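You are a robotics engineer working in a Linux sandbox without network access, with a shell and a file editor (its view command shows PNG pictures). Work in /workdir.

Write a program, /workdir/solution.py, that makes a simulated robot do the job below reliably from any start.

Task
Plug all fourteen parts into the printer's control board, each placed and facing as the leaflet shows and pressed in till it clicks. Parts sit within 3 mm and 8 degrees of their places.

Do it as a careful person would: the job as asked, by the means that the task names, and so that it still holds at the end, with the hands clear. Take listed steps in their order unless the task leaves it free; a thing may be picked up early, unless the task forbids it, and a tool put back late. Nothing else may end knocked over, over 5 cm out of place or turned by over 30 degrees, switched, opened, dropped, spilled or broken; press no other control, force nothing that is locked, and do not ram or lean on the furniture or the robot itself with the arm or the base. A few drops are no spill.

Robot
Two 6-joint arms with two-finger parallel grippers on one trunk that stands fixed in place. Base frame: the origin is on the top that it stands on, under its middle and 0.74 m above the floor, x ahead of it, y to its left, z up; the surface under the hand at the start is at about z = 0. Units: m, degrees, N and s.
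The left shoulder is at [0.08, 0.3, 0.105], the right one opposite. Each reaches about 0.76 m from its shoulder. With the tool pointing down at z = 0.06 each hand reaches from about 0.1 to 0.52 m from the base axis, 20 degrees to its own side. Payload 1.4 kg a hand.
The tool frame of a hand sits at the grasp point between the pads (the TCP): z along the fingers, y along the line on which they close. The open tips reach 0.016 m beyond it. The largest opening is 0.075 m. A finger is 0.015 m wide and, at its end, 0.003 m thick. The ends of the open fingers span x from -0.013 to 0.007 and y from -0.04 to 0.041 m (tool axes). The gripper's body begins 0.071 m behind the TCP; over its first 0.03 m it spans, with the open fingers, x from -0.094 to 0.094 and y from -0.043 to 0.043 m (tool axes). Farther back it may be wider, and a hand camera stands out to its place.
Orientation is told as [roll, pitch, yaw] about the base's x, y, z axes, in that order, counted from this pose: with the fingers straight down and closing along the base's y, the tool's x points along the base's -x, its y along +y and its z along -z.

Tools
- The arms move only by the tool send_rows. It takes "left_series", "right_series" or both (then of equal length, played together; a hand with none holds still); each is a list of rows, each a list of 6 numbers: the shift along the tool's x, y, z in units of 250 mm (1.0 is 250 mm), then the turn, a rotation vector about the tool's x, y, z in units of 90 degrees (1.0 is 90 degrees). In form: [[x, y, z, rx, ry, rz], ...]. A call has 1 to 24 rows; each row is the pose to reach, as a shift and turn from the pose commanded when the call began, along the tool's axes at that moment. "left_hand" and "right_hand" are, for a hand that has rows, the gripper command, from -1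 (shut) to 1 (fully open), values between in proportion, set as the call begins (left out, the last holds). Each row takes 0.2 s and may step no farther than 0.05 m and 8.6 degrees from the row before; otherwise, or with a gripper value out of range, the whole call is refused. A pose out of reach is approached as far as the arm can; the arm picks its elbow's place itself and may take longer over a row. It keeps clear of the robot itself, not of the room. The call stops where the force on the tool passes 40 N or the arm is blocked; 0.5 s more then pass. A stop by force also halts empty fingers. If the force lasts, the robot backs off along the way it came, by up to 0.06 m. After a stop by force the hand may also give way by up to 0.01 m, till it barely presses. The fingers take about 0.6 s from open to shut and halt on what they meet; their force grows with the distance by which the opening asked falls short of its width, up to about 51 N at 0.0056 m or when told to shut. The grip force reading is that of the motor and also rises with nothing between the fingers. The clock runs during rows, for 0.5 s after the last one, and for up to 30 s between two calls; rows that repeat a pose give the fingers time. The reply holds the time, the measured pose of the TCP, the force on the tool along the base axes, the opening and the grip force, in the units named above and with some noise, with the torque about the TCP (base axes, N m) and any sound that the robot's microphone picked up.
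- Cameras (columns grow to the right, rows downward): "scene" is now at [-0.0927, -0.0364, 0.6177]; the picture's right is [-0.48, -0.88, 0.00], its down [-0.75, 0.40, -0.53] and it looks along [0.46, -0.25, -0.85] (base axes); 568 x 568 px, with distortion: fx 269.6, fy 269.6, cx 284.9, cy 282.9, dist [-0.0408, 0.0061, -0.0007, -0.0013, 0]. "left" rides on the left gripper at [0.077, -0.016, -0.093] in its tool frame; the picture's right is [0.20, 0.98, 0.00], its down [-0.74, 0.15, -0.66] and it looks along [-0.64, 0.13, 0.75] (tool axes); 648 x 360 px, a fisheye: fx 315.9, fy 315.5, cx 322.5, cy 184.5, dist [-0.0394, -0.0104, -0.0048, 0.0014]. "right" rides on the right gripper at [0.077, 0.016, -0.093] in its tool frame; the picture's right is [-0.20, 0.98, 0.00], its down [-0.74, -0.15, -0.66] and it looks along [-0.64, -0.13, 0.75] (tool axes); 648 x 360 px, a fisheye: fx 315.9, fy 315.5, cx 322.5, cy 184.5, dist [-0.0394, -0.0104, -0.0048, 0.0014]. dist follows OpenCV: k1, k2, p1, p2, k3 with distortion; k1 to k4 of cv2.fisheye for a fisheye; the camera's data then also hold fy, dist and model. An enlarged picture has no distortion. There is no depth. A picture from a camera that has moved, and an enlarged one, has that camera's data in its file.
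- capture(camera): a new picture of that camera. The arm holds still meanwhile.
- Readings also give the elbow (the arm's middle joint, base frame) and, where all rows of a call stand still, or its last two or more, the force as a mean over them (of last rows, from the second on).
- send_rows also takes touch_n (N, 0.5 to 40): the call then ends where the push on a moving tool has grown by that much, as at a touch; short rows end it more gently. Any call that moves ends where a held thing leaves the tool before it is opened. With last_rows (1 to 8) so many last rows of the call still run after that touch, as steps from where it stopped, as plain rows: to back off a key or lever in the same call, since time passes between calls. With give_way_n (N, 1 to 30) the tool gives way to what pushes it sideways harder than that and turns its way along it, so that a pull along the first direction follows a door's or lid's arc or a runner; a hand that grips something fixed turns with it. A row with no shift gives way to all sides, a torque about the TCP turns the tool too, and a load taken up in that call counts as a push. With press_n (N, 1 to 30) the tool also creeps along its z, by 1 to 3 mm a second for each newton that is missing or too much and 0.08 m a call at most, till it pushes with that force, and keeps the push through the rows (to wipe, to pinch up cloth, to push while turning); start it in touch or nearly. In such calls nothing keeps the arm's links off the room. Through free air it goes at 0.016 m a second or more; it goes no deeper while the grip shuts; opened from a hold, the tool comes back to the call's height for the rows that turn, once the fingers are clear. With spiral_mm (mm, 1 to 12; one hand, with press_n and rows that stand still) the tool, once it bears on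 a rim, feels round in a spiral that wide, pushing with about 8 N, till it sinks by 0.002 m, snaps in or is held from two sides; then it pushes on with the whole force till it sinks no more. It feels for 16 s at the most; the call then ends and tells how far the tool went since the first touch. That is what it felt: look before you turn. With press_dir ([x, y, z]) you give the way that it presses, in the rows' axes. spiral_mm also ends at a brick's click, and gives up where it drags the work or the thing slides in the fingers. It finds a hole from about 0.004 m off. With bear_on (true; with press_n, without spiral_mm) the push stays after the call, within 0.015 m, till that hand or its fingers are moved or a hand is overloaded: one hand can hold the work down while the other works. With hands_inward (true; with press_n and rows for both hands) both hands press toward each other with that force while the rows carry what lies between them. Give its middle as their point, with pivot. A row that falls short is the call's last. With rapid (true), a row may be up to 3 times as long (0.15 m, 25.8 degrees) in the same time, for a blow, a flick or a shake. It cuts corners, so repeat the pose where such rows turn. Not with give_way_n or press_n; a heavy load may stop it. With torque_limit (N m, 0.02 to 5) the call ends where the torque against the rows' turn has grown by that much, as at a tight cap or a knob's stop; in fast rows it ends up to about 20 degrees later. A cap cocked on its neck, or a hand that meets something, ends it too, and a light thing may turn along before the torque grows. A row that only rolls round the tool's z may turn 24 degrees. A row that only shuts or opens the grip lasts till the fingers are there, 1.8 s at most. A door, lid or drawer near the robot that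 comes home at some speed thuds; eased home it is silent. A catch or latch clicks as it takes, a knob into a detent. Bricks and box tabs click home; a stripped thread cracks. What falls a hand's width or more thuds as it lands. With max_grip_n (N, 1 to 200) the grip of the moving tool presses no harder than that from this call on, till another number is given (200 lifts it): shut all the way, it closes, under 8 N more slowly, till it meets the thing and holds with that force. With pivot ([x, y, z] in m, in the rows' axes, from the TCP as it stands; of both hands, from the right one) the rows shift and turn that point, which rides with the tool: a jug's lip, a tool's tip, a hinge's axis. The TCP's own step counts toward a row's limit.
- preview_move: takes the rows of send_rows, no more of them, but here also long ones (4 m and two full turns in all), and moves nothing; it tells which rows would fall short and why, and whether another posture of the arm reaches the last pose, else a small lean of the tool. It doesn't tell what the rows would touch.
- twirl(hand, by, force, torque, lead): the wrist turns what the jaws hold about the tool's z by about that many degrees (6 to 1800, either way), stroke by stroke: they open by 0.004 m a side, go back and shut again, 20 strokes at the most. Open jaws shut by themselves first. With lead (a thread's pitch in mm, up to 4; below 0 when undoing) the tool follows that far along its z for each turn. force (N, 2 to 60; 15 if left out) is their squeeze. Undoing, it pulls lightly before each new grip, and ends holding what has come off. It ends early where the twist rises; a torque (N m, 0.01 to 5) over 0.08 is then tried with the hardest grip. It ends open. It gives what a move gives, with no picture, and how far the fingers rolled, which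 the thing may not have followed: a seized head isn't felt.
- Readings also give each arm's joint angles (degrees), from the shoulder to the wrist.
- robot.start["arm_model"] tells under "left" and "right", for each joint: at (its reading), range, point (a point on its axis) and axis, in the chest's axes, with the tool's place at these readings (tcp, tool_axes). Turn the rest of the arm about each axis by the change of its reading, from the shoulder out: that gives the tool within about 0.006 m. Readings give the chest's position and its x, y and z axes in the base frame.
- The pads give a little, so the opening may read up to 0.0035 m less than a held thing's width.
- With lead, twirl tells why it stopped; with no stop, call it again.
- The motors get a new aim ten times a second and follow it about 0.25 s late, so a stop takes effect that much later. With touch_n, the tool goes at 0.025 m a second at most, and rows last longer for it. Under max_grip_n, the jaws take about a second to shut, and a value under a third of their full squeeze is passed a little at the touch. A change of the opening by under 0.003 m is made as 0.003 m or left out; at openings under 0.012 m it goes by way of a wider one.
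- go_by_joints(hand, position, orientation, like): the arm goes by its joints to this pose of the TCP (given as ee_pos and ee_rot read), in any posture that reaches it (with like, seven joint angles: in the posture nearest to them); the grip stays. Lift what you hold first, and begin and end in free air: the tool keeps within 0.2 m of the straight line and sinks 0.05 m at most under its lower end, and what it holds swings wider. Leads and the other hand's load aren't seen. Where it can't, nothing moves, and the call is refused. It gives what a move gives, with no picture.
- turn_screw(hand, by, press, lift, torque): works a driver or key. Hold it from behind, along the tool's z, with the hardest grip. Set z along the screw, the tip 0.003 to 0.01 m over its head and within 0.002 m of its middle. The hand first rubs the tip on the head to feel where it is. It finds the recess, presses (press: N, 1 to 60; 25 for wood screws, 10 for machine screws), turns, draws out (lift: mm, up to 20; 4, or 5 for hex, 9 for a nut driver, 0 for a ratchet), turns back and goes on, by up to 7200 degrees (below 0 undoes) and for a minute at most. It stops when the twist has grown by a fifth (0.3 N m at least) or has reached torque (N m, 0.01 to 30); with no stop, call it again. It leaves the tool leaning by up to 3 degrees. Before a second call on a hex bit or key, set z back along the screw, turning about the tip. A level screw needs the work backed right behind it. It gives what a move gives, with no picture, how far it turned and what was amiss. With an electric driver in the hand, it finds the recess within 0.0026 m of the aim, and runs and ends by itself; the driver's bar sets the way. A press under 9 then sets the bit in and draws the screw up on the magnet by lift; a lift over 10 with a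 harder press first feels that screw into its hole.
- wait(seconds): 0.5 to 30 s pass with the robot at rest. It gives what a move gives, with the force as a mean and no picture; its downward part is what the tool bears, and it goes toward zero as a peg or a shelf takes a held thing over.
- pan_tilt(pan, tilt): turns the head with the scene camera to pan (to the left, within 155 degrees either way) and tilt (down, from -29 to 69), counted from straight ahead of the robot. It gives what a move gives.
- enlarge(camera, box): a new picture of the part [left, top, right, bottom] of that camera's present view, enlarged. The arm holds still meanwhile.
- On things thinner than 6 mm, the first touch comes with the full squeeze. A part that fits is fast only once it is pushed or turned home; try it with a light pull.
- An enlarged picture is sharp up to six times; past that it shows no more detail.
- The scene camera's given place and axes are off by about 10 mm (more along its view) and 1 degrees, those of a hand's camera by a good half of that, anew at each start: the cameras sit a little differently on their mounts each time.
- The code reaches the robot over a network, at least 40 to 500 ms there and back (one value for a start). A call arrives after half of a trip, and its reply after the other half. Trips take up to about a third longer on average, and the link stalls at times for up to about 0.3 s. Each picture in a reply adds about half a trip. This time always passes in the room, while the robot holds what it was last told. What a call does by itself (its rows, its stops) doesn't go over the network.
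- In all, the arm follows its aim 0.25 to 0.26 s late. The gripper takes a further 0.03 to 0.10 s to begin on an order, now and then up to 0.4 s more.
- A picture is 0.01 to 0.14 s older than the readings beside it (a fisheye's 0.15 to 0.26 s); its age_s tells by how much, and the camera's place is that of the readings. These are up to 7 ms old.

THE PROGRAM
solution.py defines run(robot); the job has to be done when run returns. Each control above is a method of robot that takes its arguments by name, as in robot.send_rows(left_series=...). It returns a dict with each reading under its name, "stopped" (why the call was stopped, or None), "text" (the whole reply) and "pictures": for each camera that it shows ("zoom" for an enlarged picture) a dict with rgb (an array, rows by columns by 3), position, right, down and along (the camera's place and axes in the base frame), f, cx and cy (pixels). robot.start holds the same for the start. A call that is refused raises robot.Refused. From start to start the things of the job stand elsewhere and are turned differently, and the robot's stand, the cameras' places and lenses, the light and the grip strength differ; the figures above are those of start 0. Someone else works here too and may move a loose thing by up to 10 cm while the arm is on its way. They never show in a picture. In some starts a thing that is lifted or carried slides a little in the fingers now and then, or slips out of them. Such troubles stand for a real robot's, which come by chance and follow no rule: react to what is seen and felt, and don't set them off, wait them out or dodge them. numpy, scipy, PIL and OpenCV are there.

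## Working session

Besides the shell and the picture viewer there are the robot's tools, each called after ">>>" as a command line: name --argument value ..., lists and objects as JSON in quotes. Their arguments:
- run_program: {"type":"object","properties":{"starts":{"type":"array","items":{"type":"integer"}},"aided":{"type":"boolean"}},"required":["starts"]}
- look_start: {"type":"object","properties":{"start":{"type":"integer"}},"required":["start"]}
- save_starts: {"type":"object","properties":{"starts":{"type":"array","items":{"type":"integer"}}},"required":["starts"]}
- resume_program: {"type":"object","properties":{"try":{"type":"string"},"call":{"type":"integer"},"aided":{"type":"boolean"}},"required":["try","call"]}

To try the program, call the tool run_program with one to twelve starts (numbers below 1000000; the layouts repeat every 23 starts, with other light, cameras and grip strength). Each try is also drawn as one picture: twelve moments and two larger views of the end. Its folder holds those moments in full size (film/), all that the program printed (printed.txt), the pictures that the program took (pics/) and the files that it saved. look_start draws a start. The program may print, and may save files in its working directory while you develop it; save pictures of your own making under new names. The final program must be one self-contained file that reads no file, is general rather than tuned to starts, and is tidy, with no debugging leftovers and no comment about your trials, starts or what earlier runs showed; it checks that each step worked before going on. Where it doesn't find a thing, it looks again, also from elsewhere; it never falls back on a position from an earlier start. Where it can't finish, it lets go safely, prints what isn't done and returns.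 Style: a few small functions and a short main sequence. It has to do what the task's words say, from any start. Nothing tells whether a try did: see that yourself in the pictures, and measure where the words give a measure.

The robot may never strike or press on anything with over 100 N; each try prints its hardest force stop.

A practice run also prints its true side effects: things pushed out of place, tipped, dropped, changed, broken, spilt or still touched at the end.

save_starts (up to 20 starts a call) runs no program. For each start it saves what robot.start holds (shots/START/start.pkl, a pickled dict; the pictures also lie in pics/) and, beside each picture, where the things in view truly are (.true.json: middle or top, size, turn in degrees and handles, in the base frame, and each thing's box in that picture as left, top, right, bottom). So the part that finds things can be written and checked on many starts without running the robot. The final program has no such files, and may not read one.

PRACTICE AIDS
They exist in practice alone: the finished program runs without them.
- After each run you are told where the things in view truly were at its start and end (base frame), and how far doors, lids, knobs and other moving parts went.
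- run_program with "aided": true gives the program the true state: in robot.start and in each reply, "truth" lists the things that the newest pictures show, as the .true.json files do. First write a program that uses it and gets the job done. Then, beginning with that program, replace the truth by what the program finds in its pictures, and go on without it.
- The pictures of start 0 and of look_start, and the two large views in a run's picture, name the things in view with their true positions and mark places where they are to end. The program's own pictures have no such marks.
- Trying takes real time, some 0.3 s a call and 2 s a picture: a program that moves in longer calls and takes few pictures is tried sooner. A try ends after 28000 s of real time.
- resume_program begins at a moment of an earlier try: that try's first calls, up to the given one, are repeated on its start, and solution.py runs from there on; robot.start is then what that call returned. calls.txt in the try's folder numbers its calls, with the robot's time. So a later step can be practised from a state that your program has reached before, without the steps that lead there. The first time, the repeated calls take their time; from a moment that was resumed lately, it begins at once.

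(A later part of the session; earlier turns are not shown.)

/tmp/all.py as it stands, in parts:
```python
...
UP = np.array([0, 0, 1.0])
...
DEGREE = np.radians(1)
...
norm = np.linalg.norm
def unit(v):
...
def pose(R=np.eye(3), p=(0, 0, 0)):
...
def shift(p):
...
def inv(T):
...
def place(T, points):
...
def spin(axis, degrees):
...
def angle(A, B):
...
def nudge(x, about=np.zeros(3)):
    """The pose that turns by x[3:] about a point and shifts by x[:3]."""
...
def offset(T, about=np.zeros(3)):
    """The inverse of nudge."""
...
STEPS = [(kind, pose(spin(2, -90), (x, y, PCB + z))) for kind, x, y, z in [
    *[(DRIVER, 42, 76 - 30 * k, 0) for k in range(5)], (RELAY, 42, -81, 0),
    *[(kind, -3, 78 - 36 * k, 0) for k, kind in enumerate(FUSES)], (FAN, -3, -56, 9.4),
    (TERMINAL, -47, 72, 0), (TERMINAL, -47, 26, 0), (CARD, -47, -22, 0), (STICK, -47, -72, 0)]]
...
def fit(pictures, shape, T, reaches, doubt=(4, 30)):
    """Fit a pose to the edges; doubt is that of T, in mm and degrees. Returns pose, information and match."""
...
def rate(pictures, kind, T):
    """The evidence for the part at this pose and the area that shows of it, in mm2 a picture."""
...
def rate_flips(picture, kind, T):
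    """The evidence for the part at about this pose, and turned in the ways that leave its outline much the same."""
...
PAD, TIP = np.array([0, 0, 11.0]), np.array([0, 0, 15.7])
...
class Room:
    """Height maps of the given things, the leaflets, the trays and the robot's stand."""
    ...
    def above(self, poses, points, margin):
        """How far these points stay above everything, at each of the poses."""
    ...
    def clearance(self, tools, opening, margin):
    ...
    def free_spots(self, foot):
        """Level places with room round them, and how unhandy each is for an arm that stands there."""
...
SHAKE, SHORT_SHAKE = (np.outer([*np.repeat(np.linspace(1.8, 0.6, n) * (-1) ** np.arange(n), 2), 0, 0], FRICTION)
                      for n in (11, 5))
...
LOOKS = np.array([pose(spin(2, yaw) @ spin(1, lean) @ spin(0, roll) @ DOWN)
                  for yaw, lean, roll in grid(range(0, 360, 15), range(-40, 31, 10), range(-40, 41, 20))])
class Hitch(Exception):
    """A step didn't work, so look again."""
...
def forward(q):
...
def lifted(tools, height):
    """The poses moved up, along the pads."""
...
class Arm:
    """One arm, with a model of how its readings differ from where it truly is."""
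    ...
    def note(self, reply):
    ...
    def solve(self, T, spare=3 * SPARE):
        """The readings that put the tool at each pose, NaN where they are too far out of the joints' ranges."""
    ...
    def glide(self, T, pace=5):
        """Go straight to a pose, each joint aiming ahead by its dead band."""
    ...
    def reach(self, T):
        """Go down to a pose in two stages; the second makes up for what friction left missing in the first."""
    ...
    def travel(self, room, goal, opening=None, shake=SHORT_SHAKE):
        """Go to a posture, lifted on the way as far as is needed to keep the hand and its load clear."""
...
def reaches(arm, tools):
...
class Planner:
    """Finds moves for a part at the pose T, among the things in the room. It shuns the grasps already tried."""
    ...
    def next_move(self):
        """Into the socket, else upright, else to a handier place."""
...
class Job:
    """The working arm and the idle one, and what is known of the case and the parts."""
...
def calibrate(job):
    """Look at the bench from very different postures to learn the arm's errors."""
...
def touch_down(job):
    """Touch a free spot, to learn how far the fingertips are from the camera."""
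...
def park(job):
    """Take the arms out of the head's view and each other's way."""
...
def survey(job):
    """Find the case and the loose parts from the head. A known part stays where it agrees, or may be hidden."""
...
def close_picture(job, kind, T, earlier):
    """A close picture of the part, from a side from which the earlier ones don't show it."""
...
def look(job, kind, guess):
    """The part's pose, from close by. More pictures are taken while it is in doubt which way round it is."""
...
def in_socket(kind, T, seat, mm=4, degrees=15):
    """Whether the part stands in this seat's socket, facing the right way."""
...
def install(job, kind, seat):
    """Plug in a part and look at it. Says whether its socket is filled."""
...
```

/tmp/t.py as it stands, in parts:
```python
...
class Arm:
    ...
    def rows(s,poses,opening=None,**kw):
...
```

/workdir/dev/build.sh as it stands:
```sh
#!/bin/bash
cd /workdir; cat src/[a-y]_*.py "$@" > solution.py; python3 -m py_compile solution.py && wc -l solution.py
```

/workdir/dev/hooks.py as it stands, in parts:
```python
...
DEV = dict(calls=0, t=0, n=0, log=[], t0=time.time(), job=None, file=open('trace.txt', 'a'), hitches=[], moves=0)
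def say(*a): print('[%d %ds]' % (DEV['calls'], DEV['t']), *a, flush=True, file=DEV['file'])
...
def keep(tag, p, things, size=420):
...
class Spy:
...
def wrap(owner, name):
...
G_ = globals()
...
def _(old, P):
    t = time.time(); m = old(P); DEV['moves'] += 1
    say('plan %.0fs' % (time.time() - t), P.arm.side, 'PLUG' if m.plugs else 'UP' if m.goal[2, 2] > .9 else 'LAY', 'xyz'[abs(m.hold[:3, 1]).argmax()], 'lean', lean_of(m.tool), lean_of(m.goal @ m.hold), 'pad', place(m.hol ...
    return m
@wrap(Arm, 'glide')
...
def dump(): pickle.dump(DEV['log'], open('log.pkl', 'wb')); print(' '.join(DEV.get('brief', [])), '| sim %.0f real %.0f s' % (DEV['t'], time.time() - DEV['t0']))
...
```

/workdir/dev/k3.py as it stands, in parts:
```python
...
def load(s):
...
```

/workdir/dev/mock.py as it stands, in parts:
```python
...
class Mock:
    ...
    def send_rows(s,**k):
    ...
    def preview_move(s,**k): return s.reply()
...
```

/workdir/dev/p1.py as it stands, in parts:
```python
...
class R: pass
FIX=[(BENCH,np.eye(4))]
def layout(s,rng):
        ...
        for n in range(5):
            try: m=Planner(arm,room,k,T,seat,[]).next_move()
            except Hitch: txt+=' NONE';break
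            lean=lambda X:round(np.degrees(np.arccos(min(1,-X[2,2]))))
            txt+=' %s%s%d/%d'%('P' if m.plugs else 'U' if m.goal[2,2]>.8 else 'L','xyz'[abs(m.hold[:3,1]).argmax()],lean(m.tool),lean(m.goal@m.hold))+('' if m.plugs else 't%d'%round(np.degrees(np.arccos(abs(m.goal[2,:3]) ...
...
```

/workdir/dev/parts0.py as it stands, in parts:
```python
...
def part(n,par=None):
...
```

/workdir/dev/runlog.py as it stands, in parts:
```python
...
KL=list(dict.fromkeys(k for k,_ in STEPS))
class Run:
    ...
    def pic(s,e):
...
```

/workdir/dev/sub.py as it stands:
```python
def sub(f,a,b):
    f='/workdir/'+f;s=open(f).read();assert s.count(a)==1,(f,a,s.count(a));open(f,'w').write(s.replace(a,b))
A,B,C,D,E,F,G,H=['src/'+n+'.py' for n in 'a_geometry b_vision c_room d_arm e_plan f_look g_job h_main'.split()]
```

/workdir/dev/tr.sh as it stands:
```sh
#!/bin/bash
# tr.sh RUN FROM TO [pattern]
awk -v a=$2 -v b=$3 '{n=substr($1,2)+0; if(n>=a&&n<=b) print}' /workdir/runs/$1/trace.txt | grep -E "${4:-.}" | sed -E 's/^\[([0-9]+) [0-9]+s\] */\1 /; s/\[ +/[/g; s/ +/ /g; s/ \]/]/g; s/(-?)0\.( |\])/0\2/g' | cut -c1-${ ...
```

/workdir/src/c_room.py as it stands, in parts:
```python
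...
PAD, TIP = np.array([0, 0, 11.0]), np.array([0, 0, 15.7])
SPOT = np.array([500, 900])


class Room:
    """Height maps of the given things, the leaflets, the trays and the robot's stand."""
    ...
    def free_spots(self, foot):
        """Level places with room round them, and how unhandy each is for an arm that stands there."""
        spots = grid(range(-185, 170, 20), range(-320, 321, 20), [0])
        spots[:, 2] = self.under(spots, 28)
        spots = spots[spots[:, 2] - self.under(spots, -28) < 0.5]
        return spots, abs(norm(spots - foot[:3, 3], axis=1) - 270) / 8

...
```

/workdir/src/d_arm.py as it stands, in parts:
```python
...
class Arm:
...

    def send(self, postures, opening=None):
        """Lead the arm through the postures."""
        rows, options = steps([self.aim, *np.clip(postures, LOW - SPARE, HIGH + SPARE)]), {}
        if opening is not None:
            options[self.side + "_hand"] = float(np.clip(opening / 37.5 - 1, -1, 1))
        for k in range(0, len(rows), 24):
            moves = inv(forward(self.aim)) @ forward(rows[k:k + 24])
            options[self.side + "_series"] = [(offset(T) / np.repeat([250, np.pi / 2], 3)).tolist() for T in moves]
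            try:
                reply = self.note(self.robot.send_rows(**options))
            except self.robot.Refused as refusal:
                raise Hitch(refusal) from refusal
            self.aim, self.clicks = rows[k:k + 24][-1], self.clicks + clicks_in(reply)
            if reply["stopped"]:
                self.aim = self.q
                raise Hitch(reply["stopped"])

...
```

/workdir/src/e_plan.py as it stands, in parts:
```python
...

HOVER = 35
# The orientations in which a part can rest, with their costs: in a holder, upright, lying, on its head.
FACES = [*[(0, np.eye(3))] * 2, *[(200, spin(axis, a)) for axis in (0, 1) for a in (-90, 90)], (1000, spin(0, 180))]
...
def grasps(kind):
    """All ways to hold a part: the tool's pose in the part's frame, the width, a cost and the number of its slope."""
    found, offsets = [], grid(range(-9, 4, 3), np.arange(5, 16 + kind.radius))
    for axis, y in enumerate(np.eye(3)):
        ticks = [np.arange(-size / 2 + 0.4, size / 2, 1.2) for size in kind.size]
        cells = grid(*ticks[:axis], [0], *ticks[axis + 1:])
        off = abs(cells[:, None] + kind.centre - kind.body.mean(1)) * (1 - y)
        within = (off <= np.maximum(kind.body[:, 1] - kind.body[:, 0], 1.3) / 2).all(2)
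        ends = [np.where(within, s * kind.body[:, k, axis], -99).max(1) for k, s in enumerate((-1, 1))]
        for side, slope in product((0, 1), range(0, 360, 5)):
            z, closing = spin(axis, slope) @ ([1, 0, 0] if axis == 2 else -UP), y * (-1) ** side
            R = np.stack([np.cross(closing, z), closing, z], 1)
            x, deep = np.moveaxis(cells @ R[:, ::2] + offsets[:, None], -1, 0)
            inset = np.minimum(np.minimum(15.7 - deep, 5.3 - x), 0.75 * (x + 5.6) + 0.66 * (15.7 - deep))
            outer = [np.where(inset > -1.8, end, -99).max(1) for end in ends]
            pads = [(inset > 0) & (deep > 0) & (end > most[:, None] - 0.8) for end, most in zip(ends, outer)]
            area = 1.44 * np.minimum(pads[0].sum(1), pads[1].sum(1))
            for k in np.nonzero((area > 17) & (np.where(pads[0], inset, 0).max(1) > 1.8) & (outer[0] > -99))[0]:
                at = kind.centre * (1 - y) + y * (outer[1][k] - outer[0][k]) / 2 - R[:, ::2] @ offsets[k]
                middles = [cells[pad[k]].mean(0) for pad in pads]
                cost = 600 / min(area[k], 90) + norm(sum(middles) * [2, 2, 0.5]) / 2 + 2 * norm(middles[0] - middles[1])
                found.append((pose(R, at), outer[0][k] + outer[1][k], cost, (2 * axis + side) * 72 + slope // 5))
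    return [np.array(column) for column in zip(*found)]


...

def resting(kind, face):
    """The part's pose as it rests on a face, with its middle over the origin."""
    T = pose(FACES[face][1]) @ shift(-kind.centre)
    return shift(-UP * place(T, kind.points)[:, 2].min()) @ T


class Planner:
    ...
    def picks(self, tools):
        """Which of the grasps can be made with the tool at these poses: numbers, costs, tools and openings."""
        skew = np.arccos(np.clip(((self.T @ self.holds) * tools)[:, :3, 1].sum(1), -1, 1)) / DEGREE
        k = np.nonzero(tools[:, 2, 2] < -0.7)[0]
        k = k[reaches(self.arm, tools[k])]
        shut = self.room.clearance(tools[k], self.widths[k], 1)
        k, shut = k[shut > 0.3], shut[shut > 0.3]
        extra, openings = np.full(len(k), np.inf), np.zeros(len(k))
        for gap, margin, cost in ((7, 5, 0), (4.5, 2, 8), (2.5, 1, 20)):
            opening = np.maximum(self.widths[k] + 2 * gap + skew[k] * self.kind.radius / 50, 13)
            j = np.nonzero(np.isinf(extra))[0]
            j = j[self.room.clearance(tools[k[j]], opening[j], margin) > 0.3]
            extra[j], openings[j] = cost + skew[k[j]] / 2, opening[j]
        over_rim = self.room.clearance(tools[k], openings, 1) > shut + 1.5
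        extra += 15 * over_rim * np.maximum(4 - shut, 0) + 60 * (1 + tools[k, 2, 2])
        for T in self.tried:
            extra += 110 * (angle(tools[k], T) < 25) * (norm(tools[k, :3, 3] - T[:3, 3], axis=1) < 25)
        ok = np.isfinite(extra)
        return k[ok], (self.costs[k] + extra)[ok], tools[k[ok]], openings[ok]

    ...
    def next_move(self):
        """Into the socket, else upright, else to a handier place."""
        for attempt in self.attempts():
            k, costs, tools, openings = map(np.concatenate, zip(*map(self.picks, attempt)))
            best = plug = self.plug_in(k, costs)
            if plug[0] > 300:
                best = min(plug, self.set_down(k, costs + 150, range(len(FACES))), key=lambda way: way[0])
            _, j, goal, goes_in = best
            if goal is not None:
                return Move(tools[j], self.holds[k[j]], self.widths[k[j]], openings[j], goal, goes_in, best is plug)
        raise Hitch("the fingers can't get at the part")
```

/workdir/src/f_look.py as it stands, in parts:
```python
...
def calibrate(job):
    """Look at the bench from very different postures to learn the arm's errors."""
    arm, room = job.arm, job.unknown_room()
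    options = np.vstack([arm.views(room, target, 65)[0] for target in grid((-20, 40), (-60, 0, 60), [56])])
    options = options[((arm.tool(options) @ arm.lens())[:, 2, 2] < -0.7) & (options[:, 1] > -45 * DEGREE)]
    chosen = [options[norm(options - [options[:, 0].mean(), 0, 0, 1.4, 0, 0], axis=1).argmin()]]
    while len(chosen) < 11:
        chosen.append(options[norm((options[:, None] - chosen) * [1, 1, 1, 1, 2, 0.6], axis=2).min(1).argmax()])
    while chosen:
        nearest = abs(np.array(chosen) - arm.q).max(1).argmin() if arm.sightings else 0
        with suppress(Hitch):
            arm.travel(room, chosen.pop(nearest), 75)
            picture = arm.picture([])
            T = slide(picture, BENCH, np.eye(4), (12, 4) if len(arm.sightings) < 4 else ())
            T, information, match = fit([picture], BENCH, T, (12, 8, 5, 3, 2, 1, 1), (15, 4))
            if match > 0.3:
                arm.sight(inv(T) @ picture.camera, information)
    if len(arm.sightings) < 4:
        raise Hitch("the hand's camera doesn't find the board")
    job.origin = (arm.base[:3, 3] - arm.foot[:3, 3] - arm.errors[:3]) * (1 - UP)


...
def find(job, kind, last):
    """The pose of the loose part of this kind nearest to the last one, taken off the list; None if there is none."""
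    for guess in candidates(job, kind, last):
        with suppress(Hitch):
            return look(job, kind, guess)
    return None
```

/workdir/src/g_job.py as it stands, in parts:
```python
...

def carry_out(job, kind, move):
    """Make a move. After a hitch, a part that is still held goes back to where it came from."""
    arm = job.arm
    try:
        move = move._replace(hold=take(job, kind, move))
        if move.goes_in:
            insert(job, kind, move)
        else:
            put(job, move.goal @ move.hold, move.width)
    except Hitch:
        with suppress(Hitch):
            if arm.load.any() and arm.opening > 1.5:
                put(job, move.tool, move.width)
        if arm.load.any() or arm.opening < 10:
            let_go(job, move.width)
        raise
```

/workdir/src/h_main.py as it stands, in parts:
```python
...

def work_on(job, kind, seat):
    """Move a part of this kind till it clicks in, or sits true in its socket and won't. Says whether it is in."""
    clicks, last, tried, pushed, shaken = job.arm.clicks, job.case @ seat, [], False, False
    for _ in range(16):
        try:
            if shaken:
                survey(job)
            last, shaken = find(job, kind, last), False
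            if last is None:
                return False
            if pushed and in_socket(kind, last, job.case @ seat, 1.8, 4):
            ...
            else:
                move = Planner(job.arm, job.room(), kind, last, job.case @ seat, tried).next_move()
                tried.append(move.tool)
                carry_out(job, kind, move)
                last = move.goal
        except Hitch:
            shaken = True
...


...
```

```bash
cd /workdir/dev; grep -c "seem" ../runs/021_start*/printed.txt; cat > m21.py <<'E'
from runlog import *
import sys
res={}
for name in sys.argv[1:]:
    r=Run(name)
    for e in r.log:
        if e['what']!='look' or e['T'] is None: continue
        k=KL[e['kind']];G=e['guess']
        if not(abs(G[0,3])<70 and abs(G[1,3])<100 and G[2,2]>.9999 and G[2,3]>23): continue
        ps=[r.pic(p) for p in e['pictures']];p=ps[0]
        T,_,m=fit([p],k,G,(2.5,1.5,.8),(2,2));f=rate_flips(p,k,G);o,a=rate([p],k,T)
        res.setdefault(k.name,[]).append((round(f[0]),round(f[0]-f[1:].max()),round(float(m),2),round(o/(a+1),1),round(angle(e['T']@k.turns,G).min())))
for k,v in res.items():
    v=np.array(v);print(k,len(v),'min',v.min(0),'median',np.median(v,0),'flipped',v[v[:,4]>15].tolist())
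E
python3 m21.py 021_start1 021_start3 021_start10 021_start11 021_start15
```

```text
../runs/021_start1/printed.txt:1
../runs/021_start10/printed.txt:1
../runs/021_start11/printed.txt:0
../runs/021_start15/printed.txt:0
../runs/021_start16/printed.txt:0
../runs/021_start3/printed.txt:1
stepper driver 28 min [821.   453.     0.49   1.5    0.  ] median [1006.    569.      0.64    2.      0.  ] flipped []
heater relay 5 min [1755.    194.      0.78    2.7     0.  ] median [1864.    222.      0.86    2.7     1.  ] flipped []
red fuse 5 min [292.   119.     0.38   1.3    0.  ] median [309.   123.     0.56   1.3    1.  ] flipped []
blue fuse 5 min [250.    81.     0.44   1.1    0.  ] median [291.   132.     0.65   1.3    1.  ] flipped []
yellow fuse 5 min [280.    86.     0.39   1.3    0.  ] median [372.   183.     0.48   1.4    2.  ] flipped [[280.0, 86.0, 0.44, 1.9, 22.0], [493.0, 241.0, 0.39, 1.4, 21.0]]
board fan 5 min [1533.    364.      0.52    0.9     0.  ] median [1687.    375.      0.59    1.      0.  ] flipped []
terminal block 7 min [658.   -26.     0.33   1.2    0.  ] median [771.     1.     0.48   1.4    1.  ] flipped [[812.0, -26.0, 0.48, 1.6, 156.0]]
wireless card 5 min [261.    43.     0.59   0.7    0.  ] median [487.   107.     0.69   1.3    1.  ] flipped []
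firmware stick 5 min [886.   249.     0.84   2.3    0.  ] median [1113.    251.      0.86    2.3     0.  ] flipped []
```

```bash
cd /workdir/dev; W=175 ./tr.sh 021_start1 38 90 | grep -v "fingers 33"; echo ...; W=160 ./tr.sh 021_start1 205 365 'look|plan|HITCH|=====|fingers 0' | head -50
```

```text
39 touched [array([-0.2, 0])] rms [0.21, 0.3, 0.42, 0.07, 0.17, 0.06] mount [-2.9 -1.9 6.2 -0.2 -0.4 0.2]
39 ===== stepper driver 1
44 look stepper driver odds 993 per 2.1 at [12.2 194. 21.] moved [-0.6 -0.1 0.7] up [0.96, -0.04, 0.27] turned 9 rested [0 0 0] lead 1067 in 2
44 plan 1s right UP y lean 39 35 pad [3.3 1.1 21.9] width 13.7 open 27.7 to [115. 100 8.] q [15. -10 47. 44. 39. -83.]
49 fingers 0 -> 12.9 miss [-0.4 -0.1 -1.] shift [-0.1 0.2 0.1] F [1.3, 0.1, 0.6]
56 fingers 28 -> 27.8 miss [0.4 0.4 3.9] shift [3.5 -1. -1.6] F [3.1, -1.7, 0.9]
63 look stepper driver odds 950 per 2.2 at [115.1 98.2 20] moved [0.1 -1.8 0] up [-0.0, -0.0, 1.0] turned 0 rested [-0.1 0.7 -1.3] lead 1297 in 2
63 plan 0s right PLUG x lean 0 0 pad [0 -3. 17.] width 14.8 open 28.8 to [42.9 75.7 23.5] q [9. 20 11. 57. 1. -7.]
69 fingers 0 -> 13.1 miss [-0.7 0.2 0] shift [-0.4 -0.1 0.5] F [-0.1, 0.5, -0.2]
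70 text: ['stopped in row 9 (right hand): the held thing left the tool; the commanded pose is now the measured one']
70 HITCH stopped in row 9 (right hand): the held thing left the tool; the commanded pose is now the measured one
71 fingers 29 -> 29.0 miss [-0.7 0.2 0] shift [-0.1 0 -0.1] F [0.1, -0.1, -0.7]
77 case [0.8 -0.2 -0.1] head [0.1 0 -0.1 0 0 0] matches [0.56, 0.53, 0.53]
77 gather 12s heat[21,-208] term[-47,275] term[-154,112] step[31,309] step[-20,197] step[-26,-119] step[42,255] step[118,75] firm[-46,-171] blue[-17,-128] yell[140,30] red[172
82 look stepper driver odds 924 per 2.0 at [118.9 76.1 15.5] moved [0.6 0.7 -0.2] up [-1.0, 0.0, -0.0] turned 2 rested [0.3 -0.3 -0.8] lead 636 in 2
82 plan 1s right LAY y lean 0 0 pad [2. 0 9.] width 20.4 open 34.4 to [-54.6 -214. 15.4] q [-3. 12. 24. 52. 0 89.]
87 fingers 0 -> 18.9 miss [-1.2 0.5 0.8] shift [2. -0.3 0.4] F [2.9, -0.3, 0.6]
...
214 look stepper driver odds 727 per 1.9 at [42.5 46.3 35.8] moved [0.3 -0.4 0.3] up [0.0, -0.0, 1.0] turned 1 rested [-0.1 0.1 0.2] lead 1130 in 2
214 ===== stepper driver 3
218 look stepper driver odds 1001 per 2.2 at [-16.2 -133.6 15.5] moved [9.9 -15.2 -17.4] up [1.0, 0.0, -0.0] turned 1 rested [0 -0.4 -0.7] lead 822 in 2
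218 HITCH the fingers can't get at the part
227 look stepper driver odds 946 per 2.0 at [-16.1 -132.8 15.5] moved [9.8 -14. -17.2] up [1.0, -0.0, 0.0] turned 0 rested [0.4 -0.7 -1.5] lead 923 in 2
227 plan 1s right LAY y lean 0 0 pad [0 0 9.] width 20.4 open 34.4 to [-185. -252. 7.4] q [-57. 2. 35. 51. 0 73.]
232 fingers 0 -> 19.1 miss [-0.9 0.3 -0.1] shift [0 0 0.1] F [0.4, -0.3, -0.1]
243 look stepper driver odds 849 per 1.9 at [-186. -240.2 7.5] moved [-1. -0.2 0] up [1.0, -0.0, -0.0] turned 2 rested [-0.5 -0.5 -1.1] lead 910 in 2
243 plan 1s right UP y lean 40 45 pad [2.3 1.1 21.7] width 13.7 open 27.7 to [-65.2 -220.2 8.6] q [-88. -20 62. 5. -2. 1.]
248 fingers 0 -> 18.6 miss [0.4 -0.5 1.1] shift [0.5 0 0.1] F [-0.9, -1.6, -0.2]
250 HITCH the fingers didn't get the part
259 look stepper driver odds 954 per 2.1 at [-186.2 -239.7 7.5] moved [-0.2 0.5 0] up [1.0, -0.0, 0.0] turned 0 rested [0.7 -0.7 -1.6] lead 959 in 2
259 plan 1s right UP y lean 40 45 pad [2.3 1.1 21.7] width 13.7 open 27.7 to [-65.2 -220.2 8.6] q [-88. -20 62. 5. -3. 1.]
264 fingers 0 -> 17.3 miss [-0.5 -0.3 0] shift [-0.1 0 0.2] F [1.0, -1.0, 0.0]
266 HITCH the fingers didn't get the part
275 look stepper driver odds 902 per 2.0 at [-186. -241.3 7.5] moved [0.2 -1.6 0] up [1.0, -0.0, -0.0] turned 1 rested [-0.8 -0.8 -1.9] lead 917 in 2
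275 plan 1s right LAY y lean 0 0 pad [-2. 0 12.] width 20.4 open 34.4 to [-145. -272. 7.4] q [-90 18. 18. 52. 0 0]
280 fingers 0 -> 19.1 miss [-0.2 1.2 1.9] shift [-0.5 0 0.1] F [-0.1, 0.4, 0.7]
292 look stepper driver odds 917 per 2.0 at [-144.4 -256.7 7.5] moved [0.6 3.3 0] up [1.0, -0.0, -0.0] turned 3 rested [-0.8 -0.2 -2.2] lead 935 in 2
292 plan 1s right UP y lean 40 40 pad [0.4 0 8.4] width 20.4 open 34.4 to [-65.4 -220.3 9.2] q [-79. -10 55. 2. -9. 9.]
297 fingers 0 -> 19.1 miss [-0.1 2.4 2.1] shift [-0.2 -3. 1.6] F [0.8, 0.4, 1.4]
309 look stepper driver odds 833 per 1.9 at [-67.3 -222.5 20] moved [-3.6 -3.3 -1.] up [0.0, -0.0, 1.0] turned 10 rested [0.5 0.2 -1.1] lead 1306 in 2
309 plan 0s right PLUG x lean 0 0 pad [0 -3. 17.] width 14.8 open 28.8 to [42.7 15.8 23.5] q [-66. 18. 14. 56. 0 -7.]
314 fingers 0 -> 12.4 miss [-0.3 -0.3 1.2] shift [0.1 -0.1 0] F [-0.3, -0.5, 0.5]
337 look stepper driver odds 714 per 2.2 at [42.6 16.7 35.8] moved [0.1 0.7 0.3] up [-0.0, -0.0, 1.0] turned 0 rested [0 0 -0.2] lead 1121 in 2
337 ===== stepper driver 4
342 look stepper driver odds 374 per 1.1 at [42.1 256.3 11.3] moved [0.3 1.6 -11.] up [0.27, 0.93, 0.25] turned 20 rested [0 0 0] lead 240 in 2
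342 plan 1s right UP x lean 29 45 pad [0 10.4 9.] width 14.9 open 23.9 to [-25.3 220.1 8.8] q [29. 39. -7. 77. 21. 5.]
348 HITCH the fingers didn't get the part
358 look stepper driver odds 967 per 2.2 at [40.9 257.4 18.4] moved [-1.2 1.1 7.] up [0.96, -0.0, 0.26] turned 76 rested [0 0 0] lead 659 in 2
358 plan 1s right UP y lean 20 45 pad [-0.7 0 7.8] width 20.4 open 29.4 to [-145.4 -219.6 1.2] q [36. 39. -9. 77. 7. 14.]
363 fingers 0 -> 18.9 miss [-0.7 -0.1 -0.7] shift [-0.1 0.1 0.2] F [-1.4, -0.8, -0.2]
```

```bash
cd /workdir/dev; cat > st3.py <<'E'
import glob,re,sys,collections
S=collections.defaultdict(list)
for f in [f for a in sys.argv[1:] for f in glob.glob(f'../runs/{a}*/trace.txt')]:
    cur=None;kind=''
    for l in open(f):
        if '=====' in l: kind=l.split('=====')[1].split()[-2]
        m=re.search(r'plan \d+s \w+ (\w+) (\w) lean (\d+) (\d+) .*width ([\d.]+)',l)
        if m: cur=[kind,m[1],m[2],m[5]];S[tuple(cur)].append('.');cur=tuple(cur)
        if 'HITCH' in l and cur:
            h=l.split('HITCH')[1];S[cur][-1]='G' if "didn't get" in h else 'L' if 'left the' in h else 'S' if 'slid' in h else 'W' if 'wrong way' in h else 'I' if 'go in' in h else 'F' if 'stopped' in h else '?';cur=None
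        if ' look ' in l: cur=None
for k,v in sorted(S.items()): print(*k,len(v),dict(collections.Counter(x for x in v if x!='.')))
E
python3 st3.py 019 021
```

```text
block LAY x 22.0 13 {'?': 1, 'G': 1}
block LAY y 14.0 1 {'?': 1}
block LAY y 14.2 2 {'G': 1}
block LAY z 18.0 3 {'?': 2, 'G': 1}
block LAY z 18.6 19 {'G': 4, '?': 9}
block PLUG x 22.0 4 {}
block PLUG y 14.2 15 {}
block UP x 22.0 27 {'?': 10}
block UP y 14.2 1 {}
card PLUG y 6.0 13 {'I': 1}
card UP y 6.0 1 {}
driver LAY y 20.4 43 {}
driver LAY z 18.0 15 {'G': 14}
driver PLUG x 13.5 4 {'G': 3}
driver PLUG x 14.8 62 {'I': 2, 'L': 3}
driver PLUG y 13.7 6 {'G': 4, 'F': 1}
driver UP x 13.5 4 {'G': 4}
driver UP x 14.8 1 {'G': 1}
driver UP x 14.9 1 {'G': 1}
driver UP y 13.7 35 {'G': 4}
driver UP y 20.4 28 {}
fan LAY x 40.0 2 {'G': 2}
fan LAY y 40.0 2 {'?': 1}
fan PLUG x 40.0 10 {}
fan PLUG y 40.0 1 {'L': 1}
fuse LAY x 19.0 45 {'G': 1}
fuse LAY z 18.9 22 {'G': 1}
fuse PLUG x 19.0 6 {'G': 1}
fuse PLUG y 5.4 29 {}
fuse UP x 19.0 42 {'I': 1, '?': 2, 'S': 2, 'W': 3}
relay LAY x 16.0 1 {}
relay LAY y 23.2 6 {}
relay PLUG x 16.0 12 {}
relay PLUG y 23.2 1 {}
relay UP x 16.0 1 {}
relay UP y 23.2 11 {}
stick LAY x 18.0 2 {}
stick LAY y 9.0 3 {}
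stick LAY z 42.0 2 {}
stick PLUG x 18.0 14 {'?': 1}
stick PLUG y 9.0 2 {}
stick UP x 18.0 5 {}
stick UP y 9.0 1 {}
```

```bash
cd /workdir/dev; python3 - <<'E'
from sub import *
sub(E,'''            outer = [np.where(inset > -1.8, end, -99).max(1) for end in ends]
''','''            outer, near = np.array([[np.where(inset > -gap, end, -99).max(1) for end in ends] for gap in (1.8, 3.5)])
''')
sub(E,'''                cost = 600 / min(area[k], 90) + norm(sum(middles) * [2, 2, 0.5]) / 2 + 2 * norm(middles[0] - middles[1])
''','''                cost = (600 / min(area[k], 90) + 2 * (near - outer)[:, k].sum()
                        + norm(sum(middles) * [2, 2, 0.5]) / 2 + 2 * norm(middles[0] - middles[1]))
''')
sub(E,'''def resting(kind, face):''','''def repeats(tools, tried):
    """How often each pose of the tool, or one much like it, has been tried."""
    return sum((angle(tools, T) < 25) & (norm(tools[..., :3, 3] - T[:3, 3], axis=-1) < 25) for T in tried)


def resting(kind, face):''')
sub(E,'''        extra += 15 * over_rim * np.maximum(4 - shut, 0) + 60 * (1 + tools[k, 2, 2])
        for T in self.tried:
            extra += 110 * (angle(tools[k], T) < 25) * (norm(tools[k, :3, 3] - T[:3, 3], axis=1) < 25)
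''','''        extra += 15 * over_rim * np.maximum(4 - shut, 0) + 60 * (1 + tools[k, 2, 2])
        extra += 110 * repeats(tools[k], self.tried)
''')
sub(E,'''        """Into the socket, else upright, else to a handier place."""''','''        """Into the socket, else upright, else to a handier place; None if the fingers can't get at the part."""''')
sub(E,'''        raise Hitch("the fingers can't get at the part")
''','''        return None


def shoves(arm, room, kind, T):
    """The ways to push a part to a handier place, the best first: the tool's pose behind it, and the shift."""
    points, centre, ways = place(T, kind.points), place(T, kind.centre), []
    height = np.interp(0.3, (0, 1), (points[:, 2].min(), points[:, 2].max()))
    for yaw, length in product(range(0, 360, 15), (50, 90, 140)):
        ahead = spin(2, yaw)[:, 0]
        path = np.array([shift(far * ahead) for far in np.linspace(0, length, 12)])
        gaps = room.above(path, points, 0)
        if gaps.min() > gaps[0] - 1:
            behind = centre + (((points - centre) @ ahead).min() - 11) * ahead + (height - centre[2]) * UP
            tools = shift(behind) @ LOOKS[abs(LOOKS[:, :3, 0] @ ahead) > 0.7] @ shift(-TIP)
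            tools = tools[reaches(arm, tools) & reaches(arm, path[-1] @ tools)]
            cost = abs(norm(place(inv(arm.foot) @ path[-1], centre)) - HANDY) / 8
            ways += [(cost + 30 * (1 + tool[2, 2]), tool, path[-1])
                     for tool in tools[room.clearance(path[:, None] @ tools, RAKE, 1).min(0) > 0]]
    return [way[1:] for way in sorted(ways, key=lambda way: way[0])]
''')
sub(E,'''HOVER = 35
''','''# How high the hand waits over its goal, and how far its fingers are open when they shove a part.
HOVER, RAKE = 35, 8
''')
sub(C,'''abs(norm(spots - foot[:3, 3], axis=1) - 270) / 8''','''abs(norm(spots - foot[:3, 3], axis=1) - HANDY) / 8''')
sub(C,'''SPOT = np.array([500, 900])
''','''SPOT = np.array([500, 900])
# From its foot: where an arm works best, and where it has no room to grip.
HANDY, CRAMPED = 270, 115
''')
sub(D,'''    def send(self, postures, opening=None):
        """Lead the arm through the postures."""''','''    def series(self, postures):
        moves = inv(forward(self.aim)) @ forward(postures)
        return {self.side + "_series": [(offset(T) / np.repeat([250, np.pi / 2], 3)).tolist() for T in moves]}

    def is_free(self, T):
        """Whether the arm keeps clear of the robot itself with the tool at this pose."""
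        return "no clear posture" not in self.robot.preview_move(**self.series(self.solve(T[None])))["text"]

    def is_cramped(self, T):
        return norm(T[:3, 3] - self.foot[:3, 3]) < CRAMPED

    def send(self, postures, opening=None):
        """Lead the arm through the postures."""''')
sub(D,'''            moves = inv(forward(self.aim)) @ forward(rows[k:k + 24])
            options[self.side + "_series"] = [(offset(T) / np.repeat([250, np.pi / 2], 3)).tolist() for T in moves]
            try:
                reply = self.note(self.robot.send_rows(**options))
''','''            try:
                reply = self.note(self.robot.send_rows(**self.series(rows[k:k + 24]), **options))
''')
sub(F,'''            return look(job, kind, guess)
    return None
''','''            return guess if job.arm.is_cramped(guess) else look(job, kind, guess)
    return None


def shows(job, kind, T):
    """Whether a close picture, or a second from elsewhere, shows the part at this pose and facing its way."""
    pictures = []
    for _ in range(2):
        with suppress(Hitch):
            pictures.append(close_picture(job, kind, T, pictures))
            flips = rate_flips(pictures[-1], kind, T)
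            if flips[0] > max(flips.max() - 150, 0):
                return True
    return False
''')
sub(G,'''def carry_out(job, kind, move):''','''def shove(job, kind, T, tool, way):
    """Push a part along the table with the fingertips."""
    arm = job.arm
    arm.travel(job.room((kind, T)), arm.solve(lifted(tool, HOVER)), RAKE, SHAKE)
    arm.reach(tool)
    arm.glide(way @ tool, 4)
    arm.glide(lifted(shift(-6 * unit(way[:3, 3])) @ way @ tool, HOVER), 8)


def carry_out(job, kind, move):''')
sub(H,'''def work_on(job, kind, seat):''','''def advance(job, kind, T, seat, tried):
    """Make the part's next move, or shove it where grips are wanting or keep failing. Returns its new pose."""
    arm, room = job.arm, job.room()
    move = None if arm.is_cramped(T) else Planner(arm, room, kind, T, seat, tried).next_move()
    if move is None or repeats(move.tool, tried) > 1:
        for tool, way in shoves(arm, room, kind, T)[:150]:
            if arm.is_free(tool):
                shove(job, kind, T, tool, way)
                return way @ T
    if move is None:
        raise Hitch("the fingers can't get at the part")
    tried.append(move.tool)
    carry_out(job, kind, move)
    return move.goal


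def work_on(job, kind, seat):''')
sub(H,'''                move = Planner(job.arm, job.room(), kind, last, job.case @ seat, tried).next_move()
                tried.append(move.tool)
                carry_out(job, kind, move)
                last = move.goal
''','''                last = advance(job, kind, last, job.case @ seat, tried)
''')
sub(H,'''    with suppress(Hitch):
        if not in_socket(kind, look(job, kind, job.case @ seat), job.case @ seat):
            print(f"A {kind.name} doesn't seem to sit as the leaflet shows.")
''','''    if not shows(job, kind, job.case @ seat):
        print(f"A {kind.name} doesn't seem to sit as the leaflet shows.")
''')
# hooks
sub('dev/hooks.py','''    t = time.time(); m = old(P); DEV['moves'] += 1
''','''    t = time.time(); m = old(P); DEV['moves'] += 1
    if m is None: return say('plan NONE')
''')
open('hooks.py','a').write('''@wrap(G_, 'shove')
def _(old, job, kind, T, tool, way):
    say('shove', kind.name, place(T, kind.centre), 'by', way[:3, 3], 'q', np.degrees(job.arm.solve(tool)).round()); DEV['marks'].append('S'); old(job, kind, T, tool, way); say('   shoved, miss', DEV['miss'])
@wrap(G_, 'shows')
def _(old, job, kind, T):
    DEV['pics'] = []; DEV['flips'] = np.zeros(4); r = old(job, kind, T); say('shows', kind.name, r, DEV['flips'].round())
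    for p in DEV['pics']: keep('shows ' + kind.name, p, [(kind, T)], 320)
    return r
''')
sub('dev/p1.py','''            try: m=Planner(arm,room,k,T,seat,[]).next_move()
            except Hitch: txt+=' NONE';break
''','''            m=None if arm.is_cramped(T) else Planner(arm,room,k,T,seat,[]).next_move()
            if m is None:
                w=shoves(arm,room,k,T);txt+=' NONE%d'%len(w)
                if not w: break
                T=w[0][1]@T;continue
''')
E
V=-v python3 p1.py 1 3 15 16 | cut -c1-900
```

```text
1 30 step@354 Uy45/35t10 Px0/0z12|step@304 Ly15/0t0 Uy40/45t5 Px0/0z12|step@236 Uy45/40t5 Px0/0z12|step@245 Ly5/5t0 Uy45/40t5 Px0/0z12|step@254 Uy34/35t5 Px0/0z12|heat@351 Uy40/45t5 Px0/0z12|red@393 Lx0/0t0 Ux40/45t5 Py0/0z12|blue@384 Ux40/40t10 Px0/0z12|yell@347 Ux40/40t10 Px0/0z12|boar@369 Px0/0z-2|term@82 NONE0|term@264 Lx5/5t0 Ux40/45t5 Py0/0z12|wire@302 Py0/0z12|firm@267 Px0/0z15
3 19 step@478 Uy45/40t5 Px0/0z12|step@545 Ly35/30t5 Uy40/45t5 Px0/0z12|step@392 Ly0/0t0 Uy40/45t5 Px0/0z12|step@477 Ly0/0t0 Uy40/40t10 Px0/0z12|step@336 Ly0/0t0 Uy40/45t5 Px0/0z12|heat@297 Ly5/5t0 Uy40/45t5 Px0/0z13|red@373 Lx0/0t0 Ux40/45t5 Py0/0z12|blue@494 Lz15/15t0 Ux40/45t5 Py0/0z12|yell@361 Lx0/0t0 Ux45/40t5 Py0/0z12|boar@233 Px0/0z-2|term@117 Lz0/0t0 Ux40/45t5 Py0/0z12|term@104 NONE49 Ux40/40t10 Py0/0z12|wire@208 Py0/0z12|firm@154 Py0/0z15
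15 23 step@392 Uy34/35t5 Px0/0z12|step@276 Uy40/45t5 Px0/0z12|step@367 Ly5/5t0 Ly0/0t0 Uy40/45t5 Px0/0z12|step@297 Ly0/0t0 Uy40/45t5 Px0/0z12|step@404 Ly0/0t0 Uy40/45t5 Px0/0z12|heat@398 Ly5/5t0 Uy45/40t5 Px0/0z13|red@360 Lz0/0t0 Ux40/45t5 Py0/0z12|blue@361 Lx11/10t0 Ux40/45t5 Px0/0z12|yell@263 Lz10/10t0 Ux40/45t5 Py0/0z12|boar@369 Px0/0z-2|term@162 Ly35/45t10 Uy40/45t5 Py0/0z12|term@93 NONE24 Lz0/0t0 Ux45/40t5 Py0/0z12|wire@302 Py0/0z12|firm@267 Px0/0z15
16 21 step@600 Uy40/35t5 Px0/0z12|step@549 Ly26/15t5 Uy45/40t5 Px0/0z12|step@507 Ly10/0t0 Uy40/45t5 Px0/0z12|step@374 Ly0/0t0 Uy40/45t5 Px0/0z12|step@393 Ly0/0t0 Uy45/40t5 Px0/0z12|heat@437 Ly5/5t0 Uy45/40t5 Px0/0z13|red@447 Lx0/0t0 Ux40/45t5 Py0/0z12|blue@544 Lx29/45t10 Ux40/45t5 Py0/0z12|yell@467 Lx5/0t5 Ux40/45t5 Py0/0z12|boar@300 Px0/0z-2|term@303 Lx0/0t0 Ux45/40t5 Px0/0z12|term@156 Lz0/0t0 Ux45/40t5 Px0/0z12|wire@267 Py0/0z12|firm@214 Px0/0z15
```

```bash
cd /workdir/dev; python3 - <<'E'
from sub import *
sub(E,'''    points, centre, ways = place(T, kind.points), place(T, kind.centre), []
    height = np.interp(0.3, (0, 1), (points[:, 2].min(), points[:, 2].max()))
''','''    points, centre, ways = place(T, kind.points), place(T, kind.centre), []
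    rakes = LOOKS @ shift(-TIP)
    rakes[:, 2, 3] += abs(rakes[:, 2, :2]) @ (5.6, 2.8 + RAKE / 2) + np.ptp(points[:, 2]) / 6
''')
sub(E,'''            behind = centre + (((points - centre) @ ahead).min() - 11) * ahead + (height - centre[2]) * UP
            tools = shift(behind) @ LOOKS[abs(LOOKS[:, :3, 0] @ ahead) > 0.7] @ shift(-TIP)
''','''            behind = (points - centre) @ np.transpose([ahead, UP])
            tools = shift(centre + (behind.min(0) - (11, 0)) @ [ahead, UP]) @ rakes[abs(rakes[:, :3, 0] @ ahead) > 0.7]
''')
E
cat > p9.py <<'E'
from p1 import *
for s in (1,3,15):
    rng=np.random.default_rng(s);o,parts=layout(s,rng);r=R();r.start=pickle.load(open(f'../shots/{s}/start.pkl','rb'));arm=Arm(r,'right',o)
    i=np.argmin([norm(T[:3,3]-arm.foot[:3,3]) for k,T in parts]);k,T=parts.pop(i);room=Room(o,FIX+parts);c=place(T,k.centre);print(s,c-arm.foot[:3,3])
    for yaw in (0,45,90,135):
        S=nudge(np.r_[0,0,0,0,0,yaw*DEGREE],c)@T;w=shoves(arm,room,k,S)
        print('  ',len(w),[(way[:2,3].round().tolist(),round(norm((place(t,TIP)-arm.foot[:3,3])[:2])),np.degrees(arm.solve(t)).round().astype(int)[3:].tolist()) for t,way in w[:3]], sum(arm.solve(t)[5]>0 for t,_ in w))
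E
python3 p9.py
```

```text
1 [52.   52.    7.08]
   134 [([0.0, 140.0], 59, [73, 15, -72]), ([0.0, 140.0], 59, [74, 12, -76]), ([-36.0, 135.0], 65, [75, 8, -80])] 28
   139 [([0.0, 140.0], 60, [73, 15, -72]), ([0.0, 140.0], 60, [74, 12, -76]), ([-36.0, 135.0], 65, [75, 8, -80])] 27
   134 [([0.0, 140.0], 59, [73, 15, -72]), ([0.0, 140.0], 59, [74, 12, -76]), ([-36.0, 135.0], 65, [75, 8, -80])] 29
   136 [([0.0, 140.0], 59, [73, 15, -72]), ([0.0, 140.0], 59, [74, 12, -76]), ([-36.0, 135.0], 65, [75, 8, -81])] 30
3 [84.   47.    7.08]
   57 [([0.0, 140.0], 87, [67, 8, -66]), ([0.0, 140.0], 87, [69, 3, -82]), ([0.0, 140.0], 87, [68, 6, -74])] 11
   47 [([0.0, 140.0], 87, [67, 8, -67]), ([0.0, 140.0], 87, [69, 3, -82]), ([0.0, 140.0], 87, [68, 6, -74])] 10
   54 [([0.0, 140.0], 88, [67, 8, -66]), ([0.0, 140.0], 88, [69, 3, -81]), ([0.0, 140.0], 88, [68, 6, -73])] 9
   47 [([0.0, 140.0], 87, [67, 8, -67]), ([0.0, 140.0], 87, [69, 3, -82]), ([0.0, 140.0], 87, [68, 6, -74])] 10
15 [53.   68.    7.08]
   205 [([-36.0, 135.0], 75, [73, 17, -68]), ([-36.0, 135.0], 75, [74, 14, -73]), ([-99.0, 99.0], 87, [74, 14, -108])] 81
   194 [([-36.0, 135.0], 74, [73, 17, -69]), ([-36.0, 135.0], 74, [75, 10, -78]), ([-36.0, 135.0], 74, [74, 13, -74])] 70
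   198 [([-36.0, 135.0], 75, [73, 17, -69]), ([-36.0, 135.0], 75, [75, 10, -78]), ([-36.0, 135.0], 75, [74, 14, -73])] 74
   196 [([-36.0, 135.0], 74, [73, 17, -69]), ([-36.0, 135.0], 74, [75, 10, -78]), ([-36.0, 135.0], 74, [74, 13, -74])] 71
```

```bash
cd /workdir/dev; python3 - <<'E'
from sub import *
sub(E,'''            cost = abs(norm(place(inv(arm.foot) @ path[-1], centre)) - HANDY) / 8
''','''            cost = min(costs + norm(spots - place(path[-1], centre), axis=1) / 4)
''')
sub(E,'''    points, centre, ways = place(T, kind.points), place(T, kind.centre), []
''','''    points, centre, ways = place(T, kind.points), place(T, kind.centre), []
    spots, costs = room.free_spots(arm.foot)
''')
sub(C,'''abs(norm(spots - foot[:3, 3], axis=1) - HANDY) / 8''','''abs(norm(spots - foot[:3, 3], axis=1) - 270) / 8''')
sub(C,'''# From its foot: where an arm works best, and where it has no room to grip.
HANDY, CRAMPED = 270, 115
''','')
sub(D,'''        return norm(T[:3, 3] - self.foot[:3, 3]) < CRAMPED
''','''        """Whether a part lies too near the arm's foot to be gripped or looked at."""
        return norm(T[:3, 3] - self.foot[:3, 3]) < 120
''')
E
python3 p9.py | cut -c1-140; cat > x9.py <<'E'
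def run(robot):
    job = Job(Spy(robot))
    try:
        calibrate(job); survey(job); touch_down(job)
        for kind, seat in STEPS[10:12]: install(job, kind, seat)
        park(job)
    finally: dump()
E
cd ..; dev/build.sh dev/hooks.py dev/x9.py
```

```text
1 [52.   52.    7.08]
   134 [([0.0, 140.0], 59, [73, 15, -72]), ([0.0, 140.0], 59, [74, 12, -76]), ([-36.0, 135.0], 65, [74, 11, -76])] 28
   139 [([0.0, 140.0], 60, [73, 15, -72]), ([0.0, 140.0], 60, [74, 12, -76]), ([-36.0, 135.0], 65, [75, 8, -80])] 27
   134 [([0.0, 140.0], 59, [73, 15, -72]), ([0.0, 140.0], 59, [74, 12, -76]), ([-36.0, 135.0], 65, [75, 8, -80])] 29
   136 [([0.0, 140.0], 59, [73, 15, -72]), ([0.0, 140.0], 59, [74, 12, -76]), ([-36.0, 135.0], 65, [75, 8, -81])] 30
3 [84.   47.    7.08]
   57 [([0.0, 140.0], 87, [67, 8, -66]), ([0.0, 140.0], 87, [69, 3, -82]), ([0.0, 140.0], 87, [68, 6, -74])] 11
   47 [([0.0, 140.0], 87, [67, 8, -67]), ([0.0, 140.0], 87, [69, 3, -82]), ([0.0, 140.0], 87, [68, 6, -74])] 10
   54 [([0.0, 140.0], 88, [67, 8, -66]), ([0.0, 140.0], 88, [69, 3, -81]), ([0.0, 140.0], 88, [68, 6, -73])] 9
   47 [([0.0, 140.0], 87, [67, 8, -67]), ([0.0, 140.0], 87, [69, 3, -82]), ([0.0, 140.0], 87, [68, 6, -74])] 10
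15 [53.   68.    7.08]
   205 [([-36.0, 135.0], 75, [73, 17, -68]), ([-36.0, 135.0], 75, [74, 14, -73]), ([-36.0, 135.0], 75, [74, 10, -62])] 81
   194 [([-36.0, 135.0], 74, [73, 17, -69]), ([-36.0, 135.0], 74, [75, 10, -78]), ([-36.0, 135.0], 74, [74, 13, -74])] 70
   198 [([-36.0, 135.0], 75, [73, 17, -69]), ([-36.0, 135.0], 75, [75, 10, -78]), ([-36.0, 135.0], 75, [74, 14, -73])] 74
   196 [([-36.0, 135.0], 74, [73, 17, -69]), ([-36.0, 135.0], 74, [75, 10, -78]), ([-36.0, 135.0], 74, [74, 13, -74])] 71
1765 solution.py
```

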